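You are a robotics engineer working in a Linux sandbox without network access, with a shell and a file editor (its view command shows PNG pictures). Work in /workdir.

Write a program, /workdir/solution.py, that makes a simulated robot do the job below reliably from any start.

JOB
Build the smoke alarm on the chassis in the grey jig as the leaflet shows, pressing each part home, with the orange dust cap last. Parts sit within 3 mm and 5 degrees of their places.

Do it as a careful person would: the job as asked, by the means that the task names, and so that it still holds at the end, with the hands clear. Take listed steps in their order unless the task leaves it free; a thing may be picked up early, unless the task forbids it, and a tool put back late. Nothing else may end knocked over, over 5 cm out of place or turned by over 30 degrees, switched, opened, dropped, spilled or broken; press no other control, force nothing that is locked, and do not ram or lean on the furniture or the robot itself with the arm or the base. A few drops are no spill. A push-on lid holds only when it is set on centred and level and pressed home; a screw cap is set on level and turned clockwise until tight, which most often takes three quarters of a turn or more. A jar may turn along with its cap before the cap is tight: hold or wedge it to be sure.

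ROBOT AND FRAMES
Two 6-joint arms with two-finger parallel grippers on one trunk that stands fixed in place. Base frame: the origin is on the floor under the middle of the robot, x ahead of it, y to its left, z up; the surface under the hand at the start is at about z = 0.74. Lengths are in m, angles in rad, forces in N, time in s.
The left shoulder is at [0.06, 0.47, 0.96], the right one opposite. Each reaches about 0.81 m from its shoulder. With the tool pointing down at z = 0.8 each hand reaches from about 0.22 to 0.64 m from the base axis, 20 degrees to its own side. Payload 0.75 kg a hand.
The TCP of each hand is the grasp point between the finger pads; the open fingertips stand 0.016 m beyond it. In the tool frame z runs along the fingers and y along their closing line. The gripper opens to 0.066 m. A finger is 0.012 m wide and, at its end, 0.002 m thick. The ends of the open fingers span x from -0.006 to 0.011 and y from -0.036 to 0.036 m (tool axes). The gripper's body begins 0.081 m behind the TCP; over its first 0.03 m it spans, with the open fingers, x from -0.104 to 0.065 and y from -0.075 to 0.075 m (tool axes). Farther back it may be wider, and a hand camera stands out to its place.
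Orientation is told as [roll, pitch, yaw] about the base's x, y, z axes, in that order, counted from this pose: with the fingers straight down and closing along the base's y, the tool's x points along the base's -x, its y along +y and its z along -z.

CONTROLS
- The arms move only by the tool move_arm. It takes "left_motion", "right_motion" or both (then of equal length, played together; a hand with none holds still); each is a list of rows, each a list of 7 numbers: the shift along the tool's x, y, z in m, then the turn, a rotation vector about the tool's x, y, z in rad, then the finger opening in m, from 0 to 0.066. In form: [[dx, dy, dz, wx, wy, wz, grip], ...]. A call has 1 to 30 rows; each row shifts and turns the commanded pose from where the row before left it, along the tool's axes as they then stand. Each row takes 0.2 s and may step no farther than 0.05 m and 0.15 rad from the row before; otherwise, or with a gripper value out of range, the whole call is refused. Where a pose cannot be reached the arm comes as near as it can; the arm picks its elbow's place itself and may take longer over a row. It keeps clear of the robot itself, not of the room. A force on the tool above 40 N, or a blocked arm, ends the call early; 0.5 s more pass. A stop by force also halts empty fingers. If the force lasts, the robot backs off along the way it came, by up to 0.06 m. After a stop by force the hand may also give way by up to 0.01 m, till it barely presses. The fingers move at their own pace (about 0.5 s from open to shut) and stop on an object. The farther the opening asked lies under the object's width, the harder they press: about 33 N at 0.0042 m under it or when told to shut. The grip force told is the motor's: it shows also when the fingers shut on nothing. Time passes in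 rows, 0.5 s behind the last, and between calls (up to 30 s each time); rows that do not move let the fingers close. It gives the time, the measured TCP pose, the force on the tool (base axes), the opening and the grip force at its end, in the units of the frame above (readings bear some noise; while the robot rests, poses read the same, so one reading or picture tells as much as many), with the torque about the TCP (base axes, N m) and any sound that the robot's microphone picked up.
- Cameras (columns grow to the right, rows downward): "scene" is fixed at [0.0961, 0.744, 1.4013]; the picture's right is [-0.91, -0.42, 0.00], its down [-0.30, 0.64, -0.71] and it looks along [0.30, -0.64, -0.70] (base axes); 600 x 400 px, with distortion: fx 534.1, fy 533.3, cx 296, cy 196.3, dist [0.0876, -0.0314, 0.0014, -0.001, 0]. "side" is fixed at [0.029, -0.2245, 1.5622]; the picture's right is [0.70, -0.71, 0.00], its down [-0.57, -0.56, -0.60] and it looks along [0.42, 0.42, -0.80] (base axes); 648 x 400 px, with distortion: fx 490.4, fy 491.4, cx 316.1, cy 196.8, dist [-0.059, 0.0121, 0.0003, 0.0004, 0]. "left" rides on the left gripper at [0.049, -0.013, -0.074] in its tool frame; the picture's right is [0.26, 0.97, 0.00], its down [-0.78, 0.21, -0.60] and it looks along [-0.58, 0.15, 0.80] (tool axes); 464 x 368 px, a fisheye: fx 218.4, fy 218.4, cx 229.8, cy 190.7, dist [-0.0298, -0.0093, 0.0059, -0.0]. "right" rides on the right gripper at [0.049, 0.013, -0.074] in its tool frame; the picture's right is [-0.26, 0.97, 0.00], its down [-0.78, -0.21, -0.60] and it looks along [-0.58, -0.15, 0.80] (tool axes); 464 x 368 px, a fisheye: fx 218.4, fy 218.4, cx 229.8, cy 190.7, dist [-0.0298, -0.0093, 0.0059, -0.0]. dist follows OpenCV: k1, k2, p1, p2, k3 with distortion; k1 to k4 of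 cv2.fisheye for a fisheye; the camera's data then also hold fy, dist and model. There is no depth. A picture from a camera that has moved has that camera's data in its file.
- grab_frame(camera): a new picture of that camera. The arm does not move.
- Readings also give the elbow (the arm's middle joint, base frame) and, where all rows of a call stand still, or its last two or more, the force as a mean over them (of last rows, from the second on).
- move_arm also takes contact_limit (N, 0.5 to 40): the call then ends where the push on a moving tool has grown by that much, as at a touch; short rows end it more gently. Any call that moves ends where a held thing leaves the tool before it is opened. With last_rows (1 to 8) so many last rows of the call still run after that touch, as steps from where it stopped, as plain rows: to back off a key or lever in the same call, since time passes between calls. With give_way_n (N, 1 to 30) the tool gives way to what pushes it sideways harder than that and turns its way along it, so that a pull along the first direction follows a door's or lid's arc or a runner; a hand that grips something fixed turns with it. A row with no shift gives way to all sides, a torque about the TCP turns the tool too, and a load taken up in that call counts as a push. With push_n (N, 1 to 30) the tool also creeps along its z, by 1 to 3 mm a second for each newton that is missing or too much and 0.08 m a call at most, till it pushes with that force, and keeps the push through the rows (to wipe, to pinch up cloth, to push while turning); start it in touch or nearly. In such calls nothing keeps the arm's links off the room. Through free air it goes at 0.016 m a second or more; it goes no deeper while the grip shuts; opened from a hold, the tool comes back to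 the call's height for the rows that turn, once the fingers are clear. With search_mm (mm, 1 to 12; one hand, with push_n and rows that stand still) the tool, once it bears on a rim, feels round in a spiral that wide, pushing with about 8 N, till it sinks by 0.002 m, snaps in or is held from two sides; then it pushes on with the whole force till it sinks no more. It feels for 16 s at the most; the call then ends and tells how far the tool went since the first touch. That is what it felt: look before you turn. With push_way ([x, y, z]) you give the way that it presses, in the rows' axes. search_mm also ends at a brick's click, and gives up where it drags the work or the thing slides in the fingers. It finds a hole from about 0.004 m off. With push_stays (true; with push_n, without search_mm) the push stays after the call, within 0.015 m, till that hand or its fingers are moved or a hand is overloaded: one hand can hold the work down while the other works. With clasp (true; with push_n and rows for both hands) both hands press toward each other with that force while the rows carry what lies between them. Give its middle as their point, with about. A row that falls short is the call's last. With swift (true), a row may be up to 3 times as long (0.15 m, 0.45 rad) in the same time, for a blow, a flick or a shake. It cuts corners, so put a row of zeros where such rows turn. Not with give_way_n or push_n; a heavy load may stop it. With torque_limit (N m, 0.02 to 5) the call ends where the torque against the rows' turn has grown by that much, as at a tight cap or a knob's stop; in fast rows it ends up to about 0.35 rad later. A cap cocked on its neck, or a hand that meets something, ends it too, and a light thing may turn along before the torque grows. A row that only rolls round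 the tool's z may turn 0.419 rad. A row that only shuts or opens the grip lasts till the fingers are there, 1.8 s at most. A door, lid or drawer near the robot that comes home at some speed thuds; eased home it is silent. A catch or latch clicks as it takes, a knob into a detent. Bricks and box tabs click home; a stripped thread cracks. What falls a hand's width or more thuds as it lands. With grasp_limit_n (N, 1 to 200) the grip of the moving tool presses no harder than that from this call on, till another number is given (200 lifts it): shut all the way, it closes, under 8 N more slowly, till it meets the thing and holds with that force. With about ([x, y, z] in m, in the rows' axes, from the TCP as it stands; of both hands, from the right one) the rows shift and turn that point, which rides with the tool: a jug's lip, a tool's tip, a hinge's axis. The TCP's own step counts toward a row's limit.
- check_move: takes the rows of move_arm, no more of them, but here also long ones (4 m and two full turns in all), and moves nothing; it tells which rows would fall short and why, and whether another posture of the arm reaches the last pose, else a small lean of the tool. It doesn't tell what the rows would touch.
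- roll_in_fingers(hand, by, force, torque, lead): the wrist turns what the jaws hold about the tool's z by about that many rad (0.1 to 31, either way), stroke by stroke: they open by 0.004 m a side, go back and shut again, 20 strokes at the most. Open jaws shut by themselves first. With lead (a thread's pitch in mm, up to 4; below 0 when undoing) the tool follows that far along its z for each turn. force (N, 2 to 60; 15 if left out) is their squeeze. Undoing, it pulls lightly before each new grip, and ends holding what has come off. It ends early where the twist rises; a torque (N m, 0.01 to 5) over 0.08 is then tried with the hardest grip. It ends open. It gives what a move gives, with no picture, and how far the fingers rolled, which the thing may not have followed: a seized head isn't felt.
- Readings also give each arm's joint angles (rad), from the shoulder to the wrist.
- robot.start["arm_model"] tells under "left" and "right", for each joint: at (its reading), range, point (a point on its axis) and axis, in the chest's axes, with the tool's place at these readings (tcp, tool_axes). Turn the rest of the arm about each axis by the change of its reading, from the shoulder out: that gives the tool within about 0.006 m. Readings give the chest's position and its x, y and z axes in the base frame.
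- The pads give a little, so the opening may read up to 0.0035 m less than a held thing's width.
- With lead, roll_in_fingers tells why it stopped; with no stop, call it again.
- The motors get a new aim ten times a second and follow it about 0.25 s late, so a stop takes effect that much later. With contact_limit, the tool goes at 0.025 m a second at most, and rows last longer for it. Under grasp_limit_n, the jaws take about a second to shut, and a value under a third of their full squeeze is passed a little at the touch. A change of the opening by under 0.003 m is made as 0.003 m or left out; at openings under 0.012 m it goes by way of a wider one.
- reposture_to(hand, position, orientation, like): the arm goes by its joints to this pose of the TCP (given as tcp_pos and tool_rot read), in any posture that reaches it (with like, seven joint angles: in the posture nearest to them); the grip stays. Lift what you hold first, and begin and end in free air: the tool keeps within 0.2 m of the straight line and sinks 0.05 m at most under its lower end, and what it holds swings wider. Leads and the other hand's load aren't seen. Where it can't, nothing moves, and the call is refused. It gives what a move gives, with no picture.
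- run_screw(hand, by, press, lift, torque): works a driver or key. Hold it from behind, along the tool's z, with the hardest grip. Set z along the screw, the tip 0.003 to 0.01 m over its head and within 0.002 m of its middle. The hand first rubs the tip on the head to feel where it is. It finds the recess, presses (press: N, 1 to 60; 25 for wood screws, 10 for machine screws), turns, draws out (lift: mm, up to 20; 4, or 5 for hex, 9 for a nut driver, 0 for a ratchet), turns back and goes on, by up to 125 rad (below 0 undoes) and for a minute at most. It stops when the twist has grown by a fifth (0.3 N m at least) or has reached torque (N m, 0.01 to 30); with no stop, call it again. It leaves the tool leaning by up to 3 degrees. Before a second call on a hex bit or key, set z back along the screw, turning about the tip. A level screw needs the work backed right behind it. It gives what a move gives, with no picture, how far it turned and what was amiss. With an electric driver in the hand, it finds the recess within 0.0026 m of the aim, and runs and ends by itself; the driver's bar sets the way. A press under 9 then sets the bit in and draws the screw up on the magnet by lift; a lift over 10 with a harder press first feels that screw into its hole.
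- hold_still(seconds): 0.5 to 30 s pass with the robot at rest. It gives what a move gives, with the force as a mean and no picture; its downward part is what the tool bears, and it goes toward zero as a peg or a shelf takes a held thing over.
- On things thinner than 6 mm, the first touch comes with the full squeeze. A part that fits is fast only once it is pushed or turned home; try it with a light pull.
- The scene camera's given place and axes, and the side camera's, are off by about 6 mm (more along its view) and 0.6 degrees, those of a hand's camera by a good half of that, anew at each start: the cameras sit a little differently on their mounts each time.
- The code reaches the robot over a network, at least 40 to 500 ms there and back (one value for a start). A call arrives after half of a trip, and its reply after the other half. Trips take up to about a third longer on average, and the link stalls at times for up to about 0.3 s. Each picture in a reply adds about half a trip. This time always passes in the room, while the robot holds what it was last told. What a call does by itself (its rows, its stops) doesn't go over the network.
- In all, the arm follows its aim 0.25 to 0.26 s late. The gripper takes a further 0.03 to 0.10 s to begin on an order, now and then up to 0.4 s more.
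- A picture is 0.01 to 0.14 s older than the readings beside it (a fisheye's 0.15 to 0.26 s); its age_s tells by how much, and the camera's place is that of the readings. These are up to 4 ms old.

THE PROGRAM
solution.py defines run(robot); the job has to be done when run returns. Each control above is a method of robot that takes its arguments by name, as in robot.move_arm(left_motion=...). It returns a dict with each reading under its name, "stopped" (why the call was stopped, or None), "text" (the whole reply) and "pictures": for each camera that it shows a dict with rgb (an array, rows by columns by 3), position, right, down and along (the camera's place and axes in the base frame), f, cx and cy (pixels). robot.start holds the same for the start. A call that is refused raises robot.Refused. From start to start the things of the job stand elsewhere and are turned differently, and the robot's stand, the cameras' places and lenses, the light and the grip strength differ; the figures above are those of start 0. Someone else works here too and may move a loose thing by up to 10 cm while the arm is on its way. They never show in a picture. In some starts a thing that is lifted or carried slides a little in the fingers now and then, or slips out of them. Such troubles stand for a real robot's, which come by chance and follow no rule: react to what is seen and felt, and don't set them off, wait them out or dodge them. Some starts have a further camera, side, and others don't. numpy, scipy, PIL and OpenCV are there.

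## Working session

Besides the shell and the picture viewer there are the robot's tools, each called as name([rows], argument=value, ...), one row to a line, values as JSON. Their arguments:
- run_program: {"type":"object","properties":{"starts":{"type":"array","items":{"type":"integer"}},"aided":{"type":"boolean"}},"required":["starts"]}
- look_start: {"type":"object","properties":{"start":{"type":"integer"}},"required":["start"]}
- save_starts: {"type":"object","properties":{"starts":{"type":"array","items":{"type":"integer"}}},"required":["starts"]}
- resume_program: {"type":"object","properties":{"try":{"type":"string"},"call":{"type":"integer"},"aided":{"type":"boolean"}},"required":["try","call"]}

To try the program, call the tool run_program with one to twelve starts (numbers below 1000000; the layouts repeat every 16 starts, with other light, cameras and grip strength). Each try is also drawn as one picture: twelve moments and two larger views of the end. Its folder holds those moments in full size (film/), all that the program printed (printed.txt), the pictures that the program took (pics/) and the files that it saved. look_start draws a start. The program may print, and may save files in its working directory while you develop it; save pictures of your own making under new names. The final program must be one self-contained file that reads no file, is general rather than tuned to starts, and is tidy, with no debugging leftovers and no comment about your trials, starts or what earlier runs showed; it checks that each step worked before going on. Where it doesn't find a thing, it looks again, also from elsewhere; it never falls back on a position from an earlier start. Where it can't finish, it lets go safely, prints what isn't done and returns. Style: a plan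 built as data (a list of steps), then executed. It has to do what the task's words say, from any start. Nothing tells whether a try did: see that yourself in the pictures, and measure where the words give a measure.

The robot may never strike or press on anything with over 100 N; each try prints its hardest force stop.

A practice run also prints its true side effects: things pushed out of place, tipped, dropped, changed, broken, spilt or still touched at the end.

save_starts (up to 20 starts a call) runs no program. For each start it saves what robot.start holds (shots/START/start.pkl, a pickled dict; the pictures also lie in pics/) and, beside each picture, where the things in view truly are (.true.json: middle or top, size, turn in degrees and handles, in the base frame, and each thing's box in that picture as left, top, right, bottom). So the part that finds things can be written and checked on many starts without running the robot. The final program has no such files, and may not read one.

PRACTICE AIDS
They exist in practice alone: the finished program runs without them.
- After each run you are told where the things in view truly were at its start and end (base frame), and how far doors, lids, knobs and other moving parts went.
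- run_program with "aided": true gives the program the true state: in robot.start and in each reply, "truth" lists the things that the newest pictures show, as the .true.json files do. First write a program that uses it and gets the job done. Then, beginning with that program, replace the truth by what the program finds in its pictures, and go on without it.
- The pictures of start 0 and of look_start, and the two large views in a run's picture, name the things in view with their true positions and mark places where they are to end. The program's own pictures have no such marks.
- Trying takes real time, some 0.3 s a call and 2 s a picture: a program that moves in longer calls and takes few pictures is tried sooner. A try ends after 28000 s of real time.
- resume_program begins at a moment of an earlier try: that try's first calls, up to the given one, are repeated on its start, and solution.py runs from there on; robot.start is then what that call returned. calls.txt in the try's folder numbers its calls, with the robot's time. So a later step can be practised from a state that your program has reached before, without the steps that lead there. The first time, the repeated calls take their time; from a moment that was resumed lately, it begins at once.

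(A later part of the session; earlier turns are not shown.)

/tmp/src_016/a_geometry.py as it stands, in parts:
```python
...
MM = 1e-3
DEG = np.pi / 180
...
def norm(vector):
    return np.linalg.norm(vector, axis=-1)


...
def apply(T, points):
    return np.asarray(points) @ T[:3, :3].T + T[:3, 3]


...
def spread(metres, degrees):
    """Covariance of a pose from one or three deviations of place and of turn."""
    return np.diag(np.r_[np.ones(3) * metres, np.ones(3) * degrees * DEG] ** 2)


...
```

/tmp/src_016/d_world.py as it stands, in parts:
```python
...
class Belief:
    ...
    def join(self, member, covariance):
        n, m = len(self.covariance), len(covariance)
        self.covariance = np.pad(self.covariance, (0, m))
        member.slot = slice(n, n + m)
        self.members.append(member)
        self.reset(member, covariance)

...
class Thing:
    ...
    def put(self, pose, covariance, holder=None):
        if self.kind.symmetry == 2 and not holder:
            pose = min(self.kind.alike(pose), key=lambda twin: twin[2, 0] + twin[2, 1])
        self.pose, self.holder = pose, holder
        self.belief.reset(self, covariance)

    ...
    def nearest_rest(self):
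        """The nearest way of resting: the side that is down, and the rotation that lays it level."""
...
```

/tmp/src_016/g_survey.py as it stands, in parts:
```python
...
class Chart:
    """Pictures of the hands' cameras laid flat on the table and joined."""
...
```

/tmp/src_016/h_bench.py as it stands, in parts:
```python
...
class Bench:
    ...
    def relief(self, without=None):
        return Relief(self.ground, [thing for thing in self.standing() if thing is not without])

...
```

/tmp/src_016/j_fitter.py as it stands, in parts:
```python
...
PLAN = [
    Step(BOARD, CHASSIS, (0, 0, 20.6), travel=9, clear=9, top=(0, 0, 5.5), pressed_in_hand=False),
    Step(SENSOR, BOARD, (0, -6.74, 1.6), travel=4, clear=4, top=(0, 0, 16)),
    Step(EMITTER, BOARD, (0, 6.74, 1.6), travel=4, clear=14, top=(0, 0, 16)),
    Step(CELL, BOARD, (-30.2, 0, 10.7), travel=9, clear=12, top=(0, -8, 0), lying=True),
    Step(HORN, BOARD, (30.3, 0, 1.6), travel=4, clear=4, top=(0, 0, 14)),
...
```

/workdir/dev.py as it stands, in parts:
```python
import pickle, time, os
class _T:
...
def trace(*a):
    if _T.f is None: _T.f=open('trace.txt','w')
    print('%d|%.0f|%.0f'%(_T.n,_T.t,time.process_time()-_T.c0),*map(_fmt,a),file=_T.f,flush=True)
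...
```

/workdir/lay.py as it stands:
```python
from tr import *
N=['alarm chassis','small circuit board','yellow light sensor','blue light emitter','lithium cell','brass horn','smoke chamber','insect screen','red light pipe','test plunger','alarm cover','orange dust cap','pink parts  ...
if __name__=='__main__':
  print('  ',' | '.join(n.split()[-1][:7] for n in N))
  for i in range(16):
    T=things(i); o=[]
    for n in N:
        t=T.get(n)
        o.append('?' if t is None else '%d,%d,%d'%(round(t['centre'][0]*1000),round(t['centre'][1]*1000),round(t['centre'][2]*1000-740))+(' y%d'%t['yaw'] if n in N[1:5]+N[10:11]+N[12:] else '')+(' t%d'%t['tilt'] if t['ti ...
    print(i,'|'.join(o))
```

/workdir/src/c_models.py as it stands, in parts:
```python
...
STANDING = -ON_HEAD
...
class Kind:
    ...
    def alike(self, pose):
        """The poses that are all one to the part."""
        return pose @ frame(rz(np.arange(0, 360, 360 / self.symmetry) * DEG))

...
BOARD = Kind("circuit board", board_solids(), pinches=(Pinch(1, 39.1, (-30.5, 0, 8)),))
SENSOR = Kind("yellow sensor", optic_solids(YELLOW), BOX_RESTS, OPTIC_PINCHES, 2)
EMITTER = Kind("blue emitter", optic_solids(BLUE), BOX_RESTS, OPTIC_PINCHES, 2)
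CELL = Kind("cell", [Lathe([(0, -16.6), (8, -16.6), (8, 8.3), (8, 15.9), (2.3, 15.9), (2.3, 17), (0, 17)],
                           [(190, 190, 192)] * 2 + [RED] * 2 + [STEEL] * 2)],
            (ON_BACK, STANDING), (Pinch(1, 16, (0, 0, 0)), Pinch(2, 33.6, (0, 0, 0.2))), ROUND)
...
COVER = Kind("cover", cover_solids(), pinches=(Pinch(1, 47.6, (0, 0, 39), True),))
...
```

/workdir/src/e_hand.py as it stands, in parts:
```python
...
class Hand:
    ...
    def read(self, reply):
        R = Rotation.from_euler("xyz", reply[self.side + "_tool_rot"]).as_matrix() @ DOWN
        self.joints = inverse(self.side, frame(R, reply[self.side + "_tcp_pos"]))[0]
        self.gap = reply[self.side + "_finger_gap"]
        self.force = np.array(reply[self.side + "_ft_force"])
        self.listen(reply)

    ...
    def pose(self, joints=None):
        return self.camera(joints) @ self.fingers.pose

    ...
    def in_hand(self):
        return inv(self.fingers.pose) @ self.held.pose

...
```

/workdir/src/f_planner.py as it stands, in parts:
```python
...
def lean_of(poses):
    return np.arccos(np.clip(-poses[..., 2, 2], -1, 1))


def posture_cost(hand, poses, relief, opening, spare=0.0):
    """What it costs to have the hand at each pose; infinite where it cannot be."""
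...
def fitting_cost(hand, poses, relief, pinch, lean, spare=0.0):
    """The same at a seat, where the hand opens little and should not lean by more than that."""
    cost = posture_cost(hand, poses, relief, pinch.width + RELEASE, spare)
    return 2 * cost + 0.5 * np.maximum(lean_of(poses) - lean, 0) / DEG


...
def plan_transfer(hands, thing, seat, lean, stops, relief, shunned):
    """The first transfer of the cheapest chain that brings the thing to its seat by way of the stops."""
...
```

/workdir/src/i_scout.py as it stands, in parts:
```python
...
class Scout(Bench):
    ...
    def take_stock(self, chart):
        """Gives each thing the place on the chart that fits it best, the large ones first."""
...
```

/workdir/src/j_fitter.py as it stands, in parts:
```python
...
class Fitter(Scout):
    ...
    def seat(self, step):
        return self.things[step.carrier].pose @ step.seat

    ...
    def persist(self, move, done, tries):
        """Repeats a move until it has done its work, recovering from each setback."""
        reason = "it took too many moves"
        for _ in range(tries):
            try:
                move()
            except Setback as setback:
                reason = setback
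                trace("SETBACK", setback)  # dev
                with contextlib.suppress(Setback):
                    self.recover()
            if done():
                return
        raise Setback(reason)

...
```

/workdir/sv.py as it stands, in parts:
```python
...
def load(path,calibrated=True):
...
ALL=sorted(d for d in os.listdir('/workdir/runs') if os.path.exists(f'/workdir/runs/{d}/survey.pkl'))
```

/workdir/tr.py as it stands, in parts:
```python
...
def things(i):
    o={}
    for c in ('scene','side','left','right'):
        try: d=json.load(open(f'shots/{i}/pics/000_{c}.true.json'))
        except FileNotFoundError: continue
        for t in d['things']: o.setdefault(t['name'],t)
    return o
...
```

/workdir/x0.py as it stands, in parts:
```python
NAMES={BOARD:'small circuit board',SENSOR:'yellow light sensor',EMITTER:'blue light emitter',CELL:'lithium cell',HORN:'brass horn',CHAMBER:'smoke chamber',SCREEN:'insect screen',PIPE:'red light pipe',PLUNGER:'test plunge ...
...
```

```bash
cd /workdir; cat src/b_vision.py; cat tr.py sv.py t20.py
```

```text
from a_geometry import *  # dev

# ---------------------------------------------------------------- cameras and drawing


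class Lens:
    """Projection of one camera."""

    def __init__(self, picture):
        self.fisheye = picture.get("model") == "fisheye"
        self.focal = np.array([picture["f"], picture.get("fy", picture["f"])])
        self.centre = np.array([picture["cx"], picture["cy"]])
        self.k = np.r_[picture.get("dist", []), np.zeros(5)]
        self.size = picture["rgb"].shape[1::-1]
        self.grids = {}
        self.clear = self.rays(1)[2] > (np.cos(1.07) if self.fisheye else 0)

    def distort(self, xy):
        k, x, y = self.k, xy[..., 0], xy[..., 1]
        r2 = np.minimum(x * x + y * y, 3 if self.fisheye else 1)
        if self.fisheye:
            return xy * (1 + r2 * (k[0] + r2 * (k[1] + r2 * (k[2] + r2 * k[3]))))[..., None]
        scale = 1 + r2 * (k[0] + r2 * (k[1] + r2 * k[4]))
        return np.stack([x * scale + 2 * k[2] * x * y + k[3] * (r2 + 2 * x * x),
                         y * scale + 2 * k[3] * x * y + k[2] * (r2 + 2 * y * y)], -1)

    def project(self, X):
        r = norm(X[..., :2]) + 1e-12
        scale = np.arctan2(r, X[..., 2]) / r if self.fisheye else 1 / np.maximum(X[..., 2], 1e-3)
        return self.centre + self.focal * self.distort(X[..., :2] * scale[..., None])

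    def unproject(self, pixels):
        xy = seen = (pixels - self.centre) / self.focal
        for _ in range(6):
            xy = xy + seen - self.distort(xy)
        r = norm(xy)[..., None] + 1e-12
        angle = r if self.fisheye else np.arctan(r)
        return np.concatenate([xy / r * np.sin(angle), np.cos(angle)], -1)

    def rays(self, fine):
        """Ray directions, fine by fine to a pixel."""
        if fine not in self.grids:
            grid = np.meshgrid(*[(np.arange(n * fine) + 0.5) / fine - 0.5 for n in self.size])
            self.grids[fine] = np.ascontiguousarray(self.unproject(np.stack(grid, -1)).transpose(2, 0, 1), np.float32)
        return self.grids[fine]

    def window(self, X, margin, within=None):
        """Pixel box round the points, or None if they are out of view."""
        x0, y0, x1, y1 = within or (0, 0, *self.size)
        pixels = self.project(X)
        low = np.floor(pixels.min(0) - margin).astype(int)
        high = np.ceil(pixels.max(0) + margin + 1).astype(int)
        box = max(low[0], x0), max(low[1], y0), min(high[0], x1), min(high[1], y1)
        return box if box[2] > box[0] and box[3] > box[1] else None

    def flow(self, X, pivot):
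        """Pixel motion of points for each part of a step about the pivot."""
        pixels = self.project(X)
        shift = np.stack([(self.project(X + 1e-5 * axis) - pixels) / 1e-5 for axis in np.eye(3)], -1)
        return np.concatenate([shift, np.cross((X - pivot)[:, None], shift)], -1)


class Convex:
    """A convex solid from its corners in mm."""

    def __init__(self, corners, colour):
        corners = np.array(corners, float) * MM
        planes = ConvexHull(corners).equations
        planes = planes[np.unique(planes.round(4) + 0.0, axis=0, return_index=True)[1]]
        self.normals, self.offsets = planes[:, :3].astype(np.float32), -planes[:, 3]
        self.colours = [colour] * len(planes)
        self.points = np.unique(((corners[:, None] + corners) / 2).reshape(-1, 3), axis=0)

    def hits(self, eye, rays):
        gap = (self.offsets - self.normals @ eye).astype(np.float32)
        front = np.flatnonzero(gap < 0)
        if len(front):
            nearness = self.normals @ rays / gap[:, None]
            entry = nearness[front].min(0)
            hit = np.flatnonzero(entry > np.maximum(nearness[gap >= 0].max(0), 0))
            face = front[nearness[:, hit][front].argmin(0)]
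            yield hit, 1 / entry[hit], face, self.normals[face].T


class Lathe:
    """A profile of (r, z) in mm turned about z, solid on its left, with one colour a segment."""

    def __init__(self, profile, colours, at=(0, 0, 0), R=np.eye(3), holes=(), arc=None):
        self.profile = np.array(profile, np.float32) * MM
        self.colours = colours if isinstance(colours, list) else [colours] * (len(profile) - 1)
        self.at, self.R, self.holes, self.arc = np.array(at) * MM, R, np.array(holes) * MM, arc
        angles = np.arange(16) * np.pi / 8 if arc is None else np.linspace(-arc, arc, 5)
        ring = [(r * np.cos(a), r * np.sin(a), z) for a in angles for r, z in self.profile]
        self.points = np.unique(np.array(ring) @ R.T + self.at, axis=0)

    def hits(self, eye, rays):
        ex, ey, ez = (self.R.T @ (eye - self.at)).astype(np.float32)
        dx, dy, dz = self.R.T.astype(np.float32) @ rays
        aa, bb, cc = dx * dx + dy * dy, ex * dx + ey * dy, ex * ex + ey * ey
        for face, ((r0, z0), (r1, z1)) in enumerate(zip(self.profile, self.profile[1:])):
            if z0 == z1:
                if (ez - z0) * (r0 - r1) <= 0:
                    continue
                t = (z0 - ez) / dz
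                level, low, high = cc + t * (2 * bb + t * aa), min(r0, r1) ** 2, max(r0, r1) ** 2
            else:
                slope = (r1 - r0) / (z1 - z0)
                e = r0 + slope * (ez - z0)
                a, b = aa - slope * slope * dz * dz, bb - slope * e * dz
                t = (-b - np.sign(z1 - z0) * np.sqrt(b * b - a * (cc - e * e))) / a
                level, low, high = ez + t * dz, min(z0, z1), max(z0, z1)
            hit = np.flatnonzero((t > 0) & (level >= low) & (level <= high))
            t = t[hit]
            x, y = ex + t * dx[hit], ey + t * dy[hit]
            keep = np.abs(np.arctan2(y, x)) < self.arc if self.arc else np.ones(len(hit), bool)
            for hx, hy, radius in self.holes:
                keep &= np.hypot(x - hx, y - hy) > radius
            hit, t, x, y = hit[keep], t[keep], x[keep], y[keep]
            length = np.hypot(r1 - r0, z1 - z0)
            out = (z1 - z0) / length / (np.hypot(x, y) + 1e-9)
            normals = np.stack([x * out, y * out, np.full(len(hit), (r0 - r1) / length)])
            yield hit, t, np.full(len(hit), face), self.R @ normals


class Canvas:
    """Depth, face and shade of solids drawn into a window of a picture."""

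    def __init__(self, view, window, fine, under=None):
        self.view, self.window, self.fine = view, window, fine
        shape = (window[3] - window[1]) * fine, (window[2] - window[0]) * fine
        self.depth = under.depth.copy() if under else np.full(shape, 9, np.float32)
        self.face = under.face.copy() if under else np.zeros(shape, np.int32)
        self.shade = under.shade.copy() if under else np.ones(shape, np.float32)
        self.colours = list(under.colours) if under else [(0, 0, 0)]

    def draw(self, bodies):
        """Bodies are pairs of solids and their pose in the camera's frame."""
        lens, fine, (x0, y0) = self.view.lens, self.fine, self.window[:2]
        index = np.arange(self.depth.size).reshape(self.depth.shape)
        depth, face, shade = self.depth.ravel(), self.face.ravel(), self.shade.ravel()
        for solids, T in bodies:
            back = inv(T)
            light = back[:3, :3] @ self.view.up
            for solid in solids:
                first = len(self.colours)
                self.colours += solid.colours
                box = lens.window(apply(T, solid.points), 2, self.window)
                if box is None:
                    continue
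                a, b, c, d = np.array(box) * fine
                rays = back[:3, :3].astype(np.float32) @ lens.rays(fine)[:, b:d, a:c].reshape(3, -1)
                cells = index[b - y0 * fine:d - y0 * fine, a - x0 * fine:c - x0 * fine].ravel()
                with np.errstate(divide="ignore", invalid="ignore"):
                    for hit, t, faces, normals in solid.hits(back[:3, 3], rays):
                        nearer = t < depth[cells[hit]]
                        at = cells[hit][nearer]
                        depth[at], face[at] = t[nearer], first + faces[nearer]
                        shade[at] = np.maximum(0.62 + 0.38 * light @ normals[:, nearer], 0.4)
        return self

    def crop(self, image):
        x0, y0, x1, y1 = self.window
        return image[y0:y1, x0:x1]

    def sample(self, layer):
        return layer[self.fine // 2::self.fine, self.fine // 2::self.fine]

    def soften(self, layer):
        """A finely drawn layer as the lens would show it."""
        if self.fine > 1:
            layer = cv2.resize(layer, None, fx=1 / self.fine, fy=1 / self.fine, interpolation=cv2.INTER_AREA)
        return blur(layer, SHARPNESS)

    def dyed(self, ground):
        """The faces' colours. A plain number stands for metal that mirrors that share of its surroundings."""
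        return np.array([np.multiply(c, ground) if np.isscalar(c) else c for c in self.colours], np.float32)

    def image(self, colours):
        return self.soften(np.take(colours, self.face, axis=0) * self.shade[..., None])

    def light(self, colours):
        return self.soften(np.take(linear(colours), self.face, axis=0) * self.shade[..., None] ** GAMMA)

    def cover(self, first=1):
        return self.soften((self.face >= first).astype(np.float32))


SHARPNESS = 0.7
GAMMA = 2.2


def blur(image, sigma):
    return cv2.GaussianBlur(image, (0, 0), sigma)


def band(image, sigma):
    return blur(image, sigma) - blur(image, 2.5 * sigma + 2.5)


def linear(image):
    return (image / 100) ** GAMMA


def contrast(light, sigma):
    """Band-passed light, scaled like grey levels. Edges stay in place however soft the lens is."""
    level = blur(light, 2.5 * sigma + 2.5)
    return (blur(light, sigma) - level) * (100 / GAMMA) * (level + 0.02) ** (1 / GAMMA - 1)


def slopes(image):
    gx, gy = cv2.Scharr(image, -1, 1, 0, scale=1 / 32), cv2.Scharr(image, -1, 0, 1, scale=1 / 32)
    return gx, gy, (gx * gx + gy * gy).sum(-1)


def disc(radius):
    return cv2.getStructuringElement(cv2.MORPH_ELLIPSE, (2 * int(radius) + 1,) * 2)


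def points_of(solids):
    return np.vstack([solid.points for solid in solids])


# ---------------------------------------------------------------- matching models to pictures

COARSE = (2.5, 5, 0.002)
MEDIUM = (1.2, 3, 0.02)
FINE = (0.5, 2, 0.2)


@dataclass
class Fit:
    """A model's pose in a camera's frame, what the picture tells of it, and how well it matches."""
    pose: np.ndarray
    information: np.ndarray = field(default_factory=lambda: np.zeros((6, 6)))
    edges: float = 0.0
    colour: float = 0.0
    pull: np.ndarray = None

    @property
    def score(self):
        return max(self.edges, 0) * max(self.colour, 0)


class Matcher:
    """Fits one model to a picture, with other models in front of it and behind it."""

    def __init__(self, view, solids, middle, pose, others, margin, axis):
        self.view, self.solids, self.middle, self.axis = view, solids, middle, axis
        self.points = points_of(solids)
        window = view.lens.window(apply(pose, self.points), margin)
        self.visible = (window is not None and min(window[2] - window[0], window[3] - window[1]) > 12
                        and view.lens.clear[window[1]:window[3], window[0]:window[2]].any())
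        if self.visible:
            fine = 1 if (window[2] - window[0]) * (window[3] - window[1]) > 22000 else 2
            self.behind = Canvas(view, window, fine).draw(others)
            self.first = len(self.behind.colours)
            self.real = self.behind.crop(view.rgb).astype(np.float32)
            self.light = linear(self.real)
            self.valid = self.behind.crop(view.lens.clear)
            self.inside = cv2.erode(self.valid.astype(np.uint8), np.ones((7, 7)), borderValue=0) > 0

    def drawn(self, pose):
        return Canvas(self.view, self.behind.window, self.behind.fine, self.behind).draw([(self.solids, pose)])

    def backdrop(self, cover, reach):
        """The picture with everything that is modelled painted over from its surroundings."""
        free = (cv2.dilate(cover, disc(reach - 1)) < 0.03) & self.valid
        weight = free.astype(np.float32)
        kept = self.real * weight[..., None]
        mean = kept.sum((0, 1)) / weight.sum() if free.any() else self.real.mean((0, 1))
        sigma = 1 + 0.6 * reach
        filled = (blur(kept, sigma) + 1e-4 * mean) / (blur(weight, sigma) + 1e-4)[..., None]
        return np.where(free[..., None], self.real, filled)

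    def paint(self, canvas, reach, freedom):
        """The light that the picture should show, with each face's colour adapted to it."""
        cover = canvas.cover()
        self.ground = self.backdrop(cover, reach)
        ground = self.ground * (1 - cover)[..., None]
        rest = (self.real - ground) * self.valid[..., None]
        colours = canvas.dyed(np.median(self.ground[self.valid], 0))
        image = canvas.image(colours) * self.valid[..., None]
        gain = (rest * image).sum((0, 1)) / ((image * image).sum((0, 1)) + 1e-3)
        gain = np.clip(np.clip(gain, 0.85 * gain.mean(), 1.15 * gain.mean()), 0.5, 1.7)
        self.nominal = colours = colours * gain
        image *= gain
        faces, shade = canvas.sample(canvas.face).ravel(), (canvas.sample(canvas.shade) * self.valid).ravel()
        area = np.bincount(faces, shade * shade, len(colours))[:, None]
        for again in (True, False):
            missing = blur(rest - image, SHARPNESS).reshape(-1, 3)
            pull = np.stack([np.bincount(faces, channel * shade, len(colours)) for channel in missing.T], 1)
            change = (pull + (self.nominal - colours) / freedom) / (area + 1 / freedom)
            colours = np.clip(colours + change, 0, 400).astype(np.float32)
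            colours[0] = 0
            if again:
                image = canvas.image(colours) * self.valid[..., None]
        self.adapted = colours
        return self.lit(canvas)

    def lit(self, canvas):
        light = linear(self.ground) * (1 - canvas.cover())[..., None] + canvas.light(self.adapted)
        return np.where(self.valid[..., None], np.maximum(light, 0), self.light)

    def slide(self, pose, reach):
        """Shifts the model across the picture to where it matches best."""
        lens = self.view.lens
        window = lens.window(apply(pose, self.points), 6)
        if window is None:
            return pose, 0.0
        canvas = Canvas(self.view, window, 1).draw([(self.solids, pose)])
        shown = (canvas.face > 0) & canvas.crop(lens.clear)
        if shown.sum() < 10:
            return pose, 0.0
        x0, y0, x1, y1 = self.behind.window
        hidden = self.behind.sample(self.behind.depth) < np.median(canvas.depth[shown]) - 0.01
        usable = cv2.erode((self.valid & ~hidden).astype(np.uint8), np.ones((5, 5)))
        if not usable.any():
            return pose, 0.0
        ground = np.median(self.real[usable > 0], 0)
        picture = np.zeros((lens.size[1] + 2 * reach, lens.size[0] + 2 * reach, 3), np.float32)
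        picture[y0 + reach:y1 + reach, x0 + reach:x1 + reach] = (
            band(np.where(usable[..., None] > 0, self.real, ground), 1.0) * usable[..., None])
        picture = picture[window[1]:window[3] + 2 * reach, window[0]:window[2] + 2 * reach]
        near = cv2.dilate(shown.astype(np.float32), np.ones((7, 7)))
        model = canvas.image(canvas.dyed(ground)) + ground * (1 - canvas.cover())[..., None]
        model = band(model, 1.0) * near[..., None]
        power = (model * model).sum() + 1e-3
        energy = np.maximum(cv2.matchTemplate((picture * picture).sum(-1), near, cv2.TM_CCORR), 0)
        match = cv2.matchTemplate(picture, model, cv2.TM_CCORR) / np.sqrt(power * (energy + 0.1 * power))
        best = np.array(np.unravel_index(match.argmax(), match.shape)[::-1]) - reach
        pixel = np.argwhere(shown).mean(0)[::-1] + window[:2]
        before, after = lens.unproject(np.array([pixel, pixel + best]))
        return shifted(pose, (after - before) * np.median(canvas.depth[shown])), float(match.max())

    def align(self, pose, expected, covariance, levels):
        """Moves the model until its edges lie on those of the picture."""
        lens, fit = self.view.lens, Fit(pose)
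        corner, prior, pivot = self.behind.window[:2], np.linalg.inv(covariance), apply(expected, self.middle)
        levels, repeats = list(levels), 6
        while levels:
            sigma, reach, freedom = levels[0]
            start = pose
            canvas = self.drawn(start)
            model, real = contrast(self.paint(canvas, reach, freedom), sigma), contrast(self.light, sigma)
            gx, gy, strength = slopes(model)
            foreign = slopes(contrast(self.lit(self.behind), sigma))[2] * (1 - canvas.cover(self.first)) ** 2
            depth, kernel = canvas.sample(canvas.depth), disc(2 + 1.3 * sigma)
            mine = canvas.sample(canvas.face) >= self.first
            own = cv2.erode(np.where(mine, depth, 9).astype(np.float32), kernel)
            other = cv2.erode(np.where(mine, 9, depth).astype(np.float32), kernel)
            v, u = np.nonzero((own < other) & self.inside & (strength > (1 + sigma) ** -2 + 4 * foreign))
            if len(u) < 12:
                return Fit(pose)
            stride = max(1, len(u) // 3000)
            v, u = v[::stride], u[::stride]
            distance = np.where(mine & (depth < own + 0.004), depth, own)[v, u]
            X = (lens.rays(1)[:, v + corner[1], u + corner[0]] * distance).T.astype(float)
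            flow = lens.flow(X, pivot)
            if self.axis is not None:
                axis = start[:3, :3] @ self.axis
                flow[..., 3:] -= (flow[..., 3:] @ axis)[..., None] * axis
            J = gx[v, u][:, :, None] * flow[:, None, 0] + gy[v, u][:, :, None] * flow[:, None, 1]
            wanted = model[v, u]
            for _ in range(6):
                pixels = (lens.project(apply(pose @ inv(start), X)) - corner).astype(np.float32)
                seen = cv2.remap(real, pixels[:, :1], pixels[:, 1:], cv2.INTER_LINEAR, None, cv2.BORDER_REPLICATE)[:, 0]
                error = ((seen - wanted) ** 2).sum(1)
                noise = np.median(error) + 1
                weight = stride / (1 + error / (4 * noise + 0.5 * strength[v, u])) / (13 * noise * (1 + sigma) ** 2)
                weighted = (J * weight[:, None, None]).reshape(-1, 6).T
                information = weighted @ J.reshape(-1, 6)
                pull = weighted @ (wanted - seen).ravel() - prior @ step_to(pose, expected, pivot)
                step = np.linalg.solve(information + prior, pull)
                pose = moved(pose, step, pivot)
                if np.abs(flow[::10] @ step).max() < 0.03:
                    break
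            fit = Fit(pose, information, likeness(seen, wanted))
            if repeats and np.percentile(norm(pixels - np.c_[u, v]), 90) > 0.2 + 0.6 * sigma:
                repeats -= 1
            else:
                levels.pop(0)
        fit.colour = self.colour_match(canvas)
        return fit

    def colour_match(self, canvas):
        """How well the model's own colours explain what differs from a picture without it."""
        mine = (canvas.cover(self.first) > 0.5) & self.valid
        if not mine.any():
            return 0.0
        without = self.behind.image(self.adapted) + self.ground * (1 - self.behind.cover())[..., None]
        model = canvas.image(self.nominal) + self.ground * (1 - canvas.cover())[..., None]
        seen, wanted = (self.real - without)[mine], (model - without)[mine]
        return likeness(seen, wanted) * min(1.0, 1.5 * np.linalg.norm(seen) / (np.linalg.norm(wanted) + 1e-6))


def likeness(a, b):
    return float((a * b).sum() / np.sqrt((a * a).sum() * (b * b).sum() + 1e-6))
import json,glob,pickle,numpy as np
def things(i):
    o={}
    for c in ('scene','side','left','right'):
        try: d=json.load(open(f'shots/{i}/pics/000_{c}.true.json'))
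        except FileNotFoundError: continue
        for t in d['things']: o.setdefault(t['name'],t)
    return o
def load(i): return pickle.load(open(f'shots/{i}/start.pkl','rb'))
"offline survey loader"
import sys,pickle,importlib,os
os.makedirs('/tmp/svw',exist_ok=True)
import subprocess
def module():
    import glob,types
    src='\n'.join(''.join(l for l in open(f) if not(l.startswith('from ') and l.rstrip().endswith('# dev'))) for f in sorted(glob.glob('/workdir/src/?_*.py')))+'\n'+open('/workdir/dev.py').read()+'\n'+open('/workdir/x0.py').read()
    open('/tmp/svw/sol.py','w').write(src); sys.path.insert(0,'/tmp/svw'); import sol; sol._T.save=False; sol._T.f=open('/tmp/svw/trace.txt','w'); return sol
S=module(); globals().update({k:v for k,v in vars(S).items() if not k.startswith('__')})
class Rob:
    def __init__(s,st): s.start=st
def load(path,calibrated=True):
    D=pickle.load(open(f'/workdir/runs/{path}/survey.pkl','rb')); job=Fitter(Rob(D['start'])); H={h.side:h for h in job.hands}
    for k,(e,m,f) in D['hands'].items():
        H[k].errors=e.copy()*calibrated; H[k].errors[PLAY]=0; H[k].mount=m; H[k].fingers.pose=f
        if calibrated:
            n=len(ARM_DOUBT); i=0 if k=='left' else n+6
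            job.belief.covariance[H[k].slot,H[k].slot]=D['cov'][i:i+n,i:i+n]
    def view(p):
        v=View(dict(D['start']['pictures'][p['side']],rgb=p['rgb']),H[p['side']]); v.joints,v.fingers,v.stated,v.n=p['joints'],finger_solids(p['gap']),p['stated'],0; return v
    return job,[view(p) for p in D['views']],[view(p) for p in D['extra']],D
ALL=sorted(d for d in os.listdir('/workdir/runs') if os.path.exists(f'/workdir/runs/{d}/survey.pkl'))
"take_stock + plans offline"
from sv import *
import time,tr
for path in [p for p in ALL if p>=sys.argv[2]][int(sys.argv[1])::2]:
    job,views,ex,D=load(path); t0=time.time(); job.base.put(D['base'],spread(.0003,.1)); TT=tr.things(int(path.split('start')[1])%16); TT.update(D['truth'])
    job.take_stock(Chart(views)); off=D['base'][:3,3]-TT['alarm chassis']['centre']; off[2]=0; o=[]
    for k,th in job.things.items():
        if k is CHASSIS: continue
        t=TT[NAMES[k]]
        o.append(k.name.split()[-1][:4]+(' NONE' if th.pose is None else ' %.0f'%(norm(th.middle-off-t['centre'])/MM)+('/%.0f'%((np.arctan2(th.pose[1,0],th.pose[0,0])/DEG-t['yaw']+180)%360-180) if k in(HOLDER,REST) else '')))
    print(path[4:],*o,'%.0fs'%(time.time()-t0),flush=True)
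```

```bash
cd /workdir; python - <<'E'
import re
p='src/j_fitter.py'; s=open(p).read()
s=re.sub(r"        foot = apply\(hand.in_hand\(\), step.kind.middle\).*\n","        foot = hand.in_hand()[:3, 3]\n",s)
s=s.replace("""            except Setback as setback:
                reason = setback
                trace("SETBACK", setback)  # dev
""","""            except (Setback, np.linalg.LinAlgError, cv2.error) as setback:
                reason = setback
                trace("SETBACK", setback, "" if isinstance(setback, Setback) else traceback.format_exc())  # dev
""")
open(p,'w').write(s)
p='dev.py'; s=open(p).read()
s=s.replace("import pickle, time, os","import pickle, time, os, traceback")
open(p,'w').write(s)
E
cat > t34.py <<'E'
"planner over layouts with the poses found by take_stock"
from sv import *
import time,tr
seen=set()
for path in ALL[::-1]:
    lay=int(path.split('start')[1])%16
    if lay in seen: continue
    seen.add(lay)
    if lay%2!=int(sys.argv[1]): continue
    job,views,ex,D=load(path); job.base.put(D['base'],spread(.0003,.1))
    job.take_stock(Chart(views))
    pickle.dump(dict(poses={k.name:t.pose for k,t in job.things.items()},ground=job.ground,open=job.open_table,path=path),open(f'/tmp/svw/stock{lay}.pkl','wb'))
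    print(lay,path,flush=True)
E
python t34.py 0 & python t34.py 1; wait
```

```text
4 016_start20
8 012_start24
2 012_start18
0 012_start16Traceback (most recent call last):
  File "/workdir/t34.py", line 2, in <module>
    from sv import *
  File "/workdir/sv.py", line 9, in <module>
    S=module(); globals().update({k:v for k,v in vars(S).items() if not k.startswith('__')})
  File "/workdir/sv.py", line 8, in module
    open('/tmp/svw/sol.py','w').write(src); sys.path.insert(0,'/tmp/svw'); import sol; sol._T.save=False; sol._T.f=open('/tmp/svw/trace.txt','w'); return sol
                                                                                       ^^^^^^
AttributeError: module 'sol' has no attribute '_T'
```

```bash
cd /workdir; sed -i "s#open('/tmp/svw/sol.py','w').write(src); sys.path.insert(0,'/tmp/svw'); import sol;#n='sol%d'%os.getpid(); open(f'/tmp/svw/{n}.py','w').write(src); sys.path.insert(0,'/tmp/svw'); sol=importlib.import_module(n);#" sv.py; python t34.py 1; python lay.py
```

```text
15 016_start31
13 016_start29
11 016_start27
3 016_start19
1 016_start17
9 012_start25
5 012_start21
   chassis | board | sensor | emitter | cell | horn | chamber | screen | pipe | plunger | cover | cap | holder | rest
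0 520,140,18|339,327,21 y-125 t21|617,16,4 y-122 t90|640,128,4 y-4 t90|413,134,8 y162|352,65,7|319,134,13|487,-67,15|418,-73,21|561,250,16|559,332,24 y-91|451,286,10|448,-42,7 y-90|316,306,7 y-94
1 470,90,18|349,-43,22 y-154 t5|414,-142,4 y-172 t90|274,-4,6 y-14 t90|572,-53,8 y172|353,148,7|473,-13,19|451,-83,15|363,-105,21|358,116,16|501,235,24 y-119|349,227,10|392,-72,7 y-87|275,220,7 y-90
2 470,-10,18|348,13,7 y161|601,69,4 y-77 t90|403,-221,9 y-12 t141|585,-72,8 y-30|595,-145,7|272,-161,19|321,-105,15|351,-184,21|600,-211,16|454,165,24 y-171|345,149,10|382,-154,7 y-93|275,120,7 y-90
3 520,140,18|596,382,7 y-22|500,1,10 y12 t90|300,-70,4 y-42 t90|374,-92,11 y136 t121|635,151,7|445,-41,19|377,-3,15|410,-46,21|616,-84,16|464,299,24 y81|326,162,10|440,-15,7 y-90|325,270,7 y-90
4 520,-60,18|343,7,15 y-76 t11|409,-127,4 y142 t90|309,-100,4 y30 t90|543,-232,14 y-13|553,59,7|604,150,13|611,-170,9|410,-246,21|395,201,16|505,164,24 y-89|442,51,10|440,-215,7 y-90|329,68,7 y-86
5 ?|282,258,21 y-109|374,186,4 y36 t90|561,27,4 y20 t90|350,61,8 y-17|326,-8,13|277,-109,19|444,-149,9|360,-96,21|391,-67,22|475,271,24 y28|288,119,10|390,-65,7 y-90|282,257,7 y-109
6 470,90,18|324,24,11 y-12 t6|457,-40,10 y164 t90|550,-8,4 y28 t90|471,1,15 y0 t2|359,107,7|435,-155,13|546,-111,9|360,-96,21|494,-108,22|423,304,24 y-82|373,182,10|390,-65,7 y-90|275,220,7 y-90
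7 470,90,18|292,177,18 y157 t15|510,-18,4 y96 t90|281,54,4 y106 t90|289,-74,14 y-77|567,133,7|360,-115,19|343,82,9|303,-106,21|473,-89,16|520,260,24 y-66|384,333,10|332,-75,7 y-90|261,206,7 y-53
8 520,-60,18|307,-42,7 y-97|299,-206,4 y99 t90|387,-35,4 y148 t90|380,-313,8 y89 t91|326,-136,8 t91|414,22,13|632,-163,9|422,-230,21|397,-93,16|577,119,24 y178|395,96,10|455,-202,7 y-96|325,70,7 y-90
9 520,-60,18|346,-25,7 y162|429,-307,4 y-55 t90|372,-126,4 y142 t90|685,-217,8 y77|329,-190,13|288,-134,13|358,-296,12 t9|410,-246,21|426,66,16|522,134,24 y64|338,190,10|440,-215,7 y-90|325,70,7 y-90
10 520,40,18|326,193,18 y18 t15|286,-89,4 y133 t90|269,-176,4 y14 t90|546,-58,14 y121|618,75,7|312,53,13|408,67,9|410,-146,21|375,-159,22|590,214,24 y-89|436,227,10|440,-115,7 y-90|291,184,7 y-102
11 470,90,18|361,302,7 y97|236,113,4 y38 t90|337,198,4 y124 t90|373,123,8 y-81|564,156,7|581,40,13|496,-142,13 t13|390,-99,21|320,118,16|547,242,24 y-86|306,56,10|421,-68,7 y-91|275,220,7 y-90
12 520,140,18|313,281,21 y-80|372,93,4 y174 t90|294,-3,4 y-126 t90|297,139,8 y21|517,54,10 t37|489,252,13|562,-88,13 t11|417,-49,21|416,384,16|544,360,24 y10|407,230,10|447,-18,7 y-90|313,280,7 y-80
13 520,140,18|342,131,7 y173|419,124,4 y-101 t90|419,302,4 y-99 t90|281,-40,8 y41|434,-104,7|603,-74,13|411,15,15|410,-46,21|436,225,16|528,314,24 y147|364,375,10|440,-15,7 y-90|325,270,7 y-90
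14 520,40,18|281,216,20 y96 t17|324,-15,4 y-64 t90|383,76,4 y-34 t90|380,-109,14 y-65 t119|532,-154,13|604,-153,13|391,13,9|407,-155,21|414,-182,22|563,219,24 y-10|380,208,10|434,-122,7 y-85|289,180,7 y-98
15 470,90,18|374,331,7 y87|547,-86,10 y93 t90|530,-57,10 y-64 t90|566,106,8 y-3|258,49,7|558,53,13|326,34,9|406,-105,21|357,141,16|503,245,24 y-52|381,216,10|437,-75,7 y-91|275,220,7 y-90
```

```bash
cd /workdir; cat > t35.py <<'E'
"planner over layouts with the poses found by take_stock"
from sv import *
import time,tr,glob
lays=[int(a) for a in sys.argv[1].split(',')]
for a in sys.argv[2:]: exec(a)
for lay in lays:
    K=pickle.load(open(f'/tmp/svw/stock{lay}.pkl','rb'))
    job,views,ex,D=load(K['path']); job.ground,job.open_table=K['ground'],K['open']
    for k,t in job.things.items():
        if K['poses'][k.name] is not None: t.put(K['poses'][k.name],spread(.001,1))
    o=[]; t0=time.time()
    for step in PLAN:
        part=job.things[step.kind]
        if part.pose is None: o.append(part.name.split()[-1][:4]+' ?'); part.put(job.seat(step),spread(.001,1)); continue
        s=part.name.split()[-1][:4]
        for n in range(5):
            stops=job.stops(part,[part.nearest_rest()[0],part.kind.rests[0],STANDING])
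            rel=job.relief(part); T=plan_transfer(job.hands,part,job.seat(step),step.lean,stops,rel,[])
            if T is None: s+=' NONE'; break
            P=part.pose@T.grasp; c=posture_cost(T.hand,P[None],rel,T.pinch.opening)[0]
            s+=' %s%d/%.0f°/%.0f'%(T.hand.side[0],T.pinch.axis,lean_of(P)/DEG,c)
            if T.stop is None:
                Ps=step.kind.alike(job.seat(step))@T.grasp; c=fitting_cost(T.hand,Ps,rel,T.pinch,step.lean)
                s+='>%.0f°/%.0f'%(lean_of(Ps[c.argmin()])/DEG,c.min()); break
            part.put(T.stop,spread(.001,1))
        part.put(job.seat(step),spread(.001,1)); part.fitted=True; o.append(s)
    print(lay,' | '.join(o),'%.0fs'%(time.time()-t0),flush=True)
E
python t35.py 0,1,2,3,4,5 > o1.txt & python t35.py 8,9,11,13,15 > o2.txt; wait; cat o1.txt o2.txt
```

```text
0 boar l1/1°/0>0°/1 | sens NONE | emit NONE | cell l1/0°/0>0°/0 | horn NONE | cham NONE | scre l1/38°/3>37°/3 | pipe l1/22°/1>22°/1 | plun l1/0°/0>0°/0 | cove l1/8°/0>7°/0 | cap l1/7°/0>7°/0 7s
1 boar l1/0°/1>0°/1 | sens r0/22°/2 l0/38°/3 l0/0°/0>0°/0 | emit l0/8°/2 l0/52°/5 l0/52°/6 l0/0°/0>0°/0 | cell r1/21°/1 l1/0°/0>0°/0 | horn l1/7°/0>7°/0 | cham NONE | scre l1/30°/1>30°/2 | pipe l1/22°/1>22°/1 | plun l1/0°/0>0°/0 | cove l1/0°/0>0°/0 | cap l1/0°/0>0°/0 18s
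2 boar r1/22°/1>22°/3 | sens NONE | emit r0/23°/1>22°/3 | cell r1/27°/4>23°/3 | horn r1/15°/1>15°/1 | cham l1/17°/3 r1/45°/4 r1/15°/0>15°/0 | scre r1/15°/0>15°/0 | pipe r1/8°/0>7°/0 | plun r1/15°/0>15°/0 | cove l1/23°/1>23°/1 | cap l1/22°/1>23°/1 5s
3 boar l1/15°/0>15°/1 | sens l0/22°/1 l0/52°/6 l0/0°/0>0°/0 | emit l2/7°/0 l0/52°/6 l0/8°/0>7°/0 | cell r2/1°/1 l1/0°/0>0°/0 | horn l1/23°/1>22°/1 | cham l1/22°/1>22°/1 | scre l1/7°/0>7°/2 | pipe l1/15°/0>15°/0 | plun r1/30°/2 l1/0°/0>0°/0 | cove l1/0°/0>0°/0 | cap l1/8°/0>7°/0 9s
4 boar r1/23°/1>22°/4 | sens r0/0°/0 r0/38°/2 r0/15°/0>15°/1 | emit r0/45°/4>45°/18 | cell r1/23°/1>22°/3 | horn l1/22°/1 r1/8°/0>7°/1 | cham l1/23°/1 r1/15°/0>15°/1 | scre r1/15°/1>15°/2 | pipe r1/7°/0>7°/0 | plun l1/0°/0 r1/45°/4>45°/5 | cove l1/37°/3>38°/6 | cap r1/22°/1>22°/1 7s
5 boar l1/0°/1>0°/1 | sens l0/0°/0 l0/52°/6 l0/0°/0>0°/0 | emit l0/30°/2 l0/52°/6 l0/0°/0>0°/0 | cell l1/1°/0>0°/0 | horn NONE | cham l1/15°/0>15°/1 | scre r1/38°/2>37°/4 | pipe l1/23°/1>23°/1 | plun l1/15°/1>15°/1 | cove l1/0°/0>0°/0 | cap NONE 6s
8 boar r1/22°/1>22°/5 | sens r1/0°/0 r1/38°/2 r0/15°/0>15°/1 | emit r0/0°/0 r0/52°/6>37°/12 | cell r1/21°/1>21°/4 | horn NONE | cham NONE | scre r1/22°/1>22°/1 | pipe r1/7°/0>7°/0 | plun r1/15°/0>15°/0 | cove NONE | cap r1/22°/1>22°/1 12s
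9 boar r1/23°/1>22°/4 | sens r2/0°/0 r0/52°/5 r0/15°/0>15°/1 | emit r2/0°/0 r0/52°/5>38°/12 | cell r1/26°/4 r1/23°/1>23°/3 | horn NONE | cham r1/15°/0>15°/1 | scre r1/53°/5>37°/4 | pipe r1/7°/0>8°/0 | plun r1/23°/1>23°/1 | cove NONE | cap NONE 10s
11 boar l1/15°/0>15°/1 | sens l0/37°/2 l1/0°/0>0°/0 | emit l0/0°/0 l0/38°/2 l0/0°/0>0°/0 | cell l1/0°/0>0°/0 | horn l1/8°/0>7°/0 | cham l1/23°/2>22°/1 | scre r1/37°/2>37°/4 | pipe l1/22°/1>22°/1 | plun l1/0°/0>0°/0 | cove l1/0°/0>0°/0 | cap l1/0°/0>0°/0 6s
13 boar l1/15°/0>15°/1 | sens l0/53°/6 l0/0°/0>0°/0 | emit l2/0°/0 l0/52°/6 l0/8°/0>8°/2 | cell l1/1°/0>0°/0 | horn l1/30°/2>30°/6 | cham r1/30°/2 l1/8°/0>7°/0 | scre l1/15°/0>15°/1 | pipe l1/15°/0>15°/0 | plun NONE | cove l1/0°/0>0°/0 | cap l1/0°/0>0°/0 8s
15 boar l1/0°/0>0°/1 | sens r0/15°/1 r0/52°/6 l1/8°/0>7°/0 | emit r0/15°/0 r0/52°/6 l0/0°/0>0°/0 | cell l1/16°/1>8°/0 | horn l1/7°/0>7°/0 | cham NONE | scre l1/0°/0>0°/1 | pipe r1/23°/1>23°/2 | plun l1/0°/0>0°/0 | cove l1/0°/0>0°/0 | cap l1/0°/0>0°/0 9s
```

```bash
cd /workdir; cat > t36.py <<'E'
from sv import *
import time,tr,glob
for lay in [0,1,2,5,8,9,13,15]:
    K=pickle.load(open(f'/tmp/svw/stock{lay}.pkl','rb')); TT=tr.things(lay); o=[]
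    for st in PLAN:
        k=st.kind; P=K['poses'][k.name]; t=TT[NAMES[k]]
        o.append(k.name.split()[-1][:4]+(' -' if P is None else ' %.0f/%.0f'%(norm(apply(P,k.middle)-t['centre'])/MM,np.arccos(P[2,2])/DEG)))
    print(lay,K['path'],*o)
E
python t36.py
```

```text
0 012_start16 boar 14/1 sens 2/90 emit 8/90 cell 2/90 horn 3/180 cham 5/180 scre 2/0 pipe 2/0 plun 5/0 cove 2/0 cap 2/0
1 016_start17 boar 10/0 sens 6/90 emit 4/180 cell 5/90 horn 4/0 cham 6/180 scre 4/0 pipe 5/0 plun 5/0 cove 5/0 cap 5/0
2 012_start18 boar 5/0 sens 6/90 emit 7/0 cell 7/90 horn 6/0 cham 565/90 scre 5/0 pipe 7/0 plun 8/0 cove 4/0 cap 5/0
5 012_start21 boar 15/0 sens 8/90 emit 4/90 cell 3/90 horn 2/180 cham 1/0 scre 2/0 pipe 1/0 plun 3/0 cove 7/0 cap 7/180
8 012_start24 boar 3/0 sens 74/90 emit 3/90 cell 2/90 horn 76/180 cham 3/180 scre 5/0 pipe 4/0 plun 2/0 cove 5/0 cap 2/0
9 012_start25 boar 2/0 sens 4/90 emit 3/90 cell 4/90 horn 3/180 cham 2/0 scre 8/90 pipe 7/0 plun 2/0 cove 1/0 cap 3/180
13 016_start29 boar 3/0 sens 4/90 emit 6/90 cell 6/90 horn 6/0 cham 6/0 scre 5/0 pipe 6/0 plun 201/180 cove 3/0 cap 2/0
15 016_start31 boar 3/0 sens 2/90 emit 3/90 cell 3/90 horn 3/0 cham 3/180 scre 8/0 pipe 6/0 plun 5/0 cove 4/0 cap 4/0
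```

```bash
cd /workdir; cat > t36.py <<'E'
from sv import *
import time,tr,glob
for lay in [0,1,2,3,4,5,8,9,11,13,15]:
    K=pickle.load(open(f'/tmp/svw/stock{lay}.pkl','rb')); TT=tr.things(lay); o=[]
    for k in (BOARD,SENSOR,EMITTER,CELL,COVER):
        P=K['poses'][k.name]; t=TT[NAMES[k]]; a=P[:3,2] if k in(SENSOR,EMITTER,CELL) else P[:3,0]
        o.append(k.name.split()[-1][:4]+' %.0f'%((np.arctan2(a[1],a[0])/DEG-t['yaw']+180)%360-180))
    print(lay,*o)
print(TT['yellow light sensor'])
E
python t36.py
```

```text
0 boar -1 sens -91 emit -88 cell 90 cove 0
1 boar 1 sens -87 emit -139 cell 91 cove 1
2 boar -1 sens -89 emit 68 cell 89 cove -0
3 boar 1 sens -85 emit -85 cell -75 cove 1
4 boar -1 sens -96 emit -90 cell 90 cove -0
5 boar -0 sens -92 emit -88 cell 91 cove 0
8 boar 1 sens -102 emit -90 cell -59 cove 1
9 boar -1 sens -90 emit -90 cell 87 cove 0
11 boar 0 sens -85 emit -91 cell 90 cove 0
13 boar -1 sens -89 emit -81 cell 91 cove -0
15 boar 0 sens -90 emit -90 cell 89 cove -0
{'name': 'yellow light sensor', 'centre': [0.547, -0.086, 0.75], 'size': [0.012, 0.008, 0.016], 'yaw': 93.0, 'tilt': 90, 'foot_top_z': [0.746, 0.754], 'box': [228, 162, 236, 168]}
```

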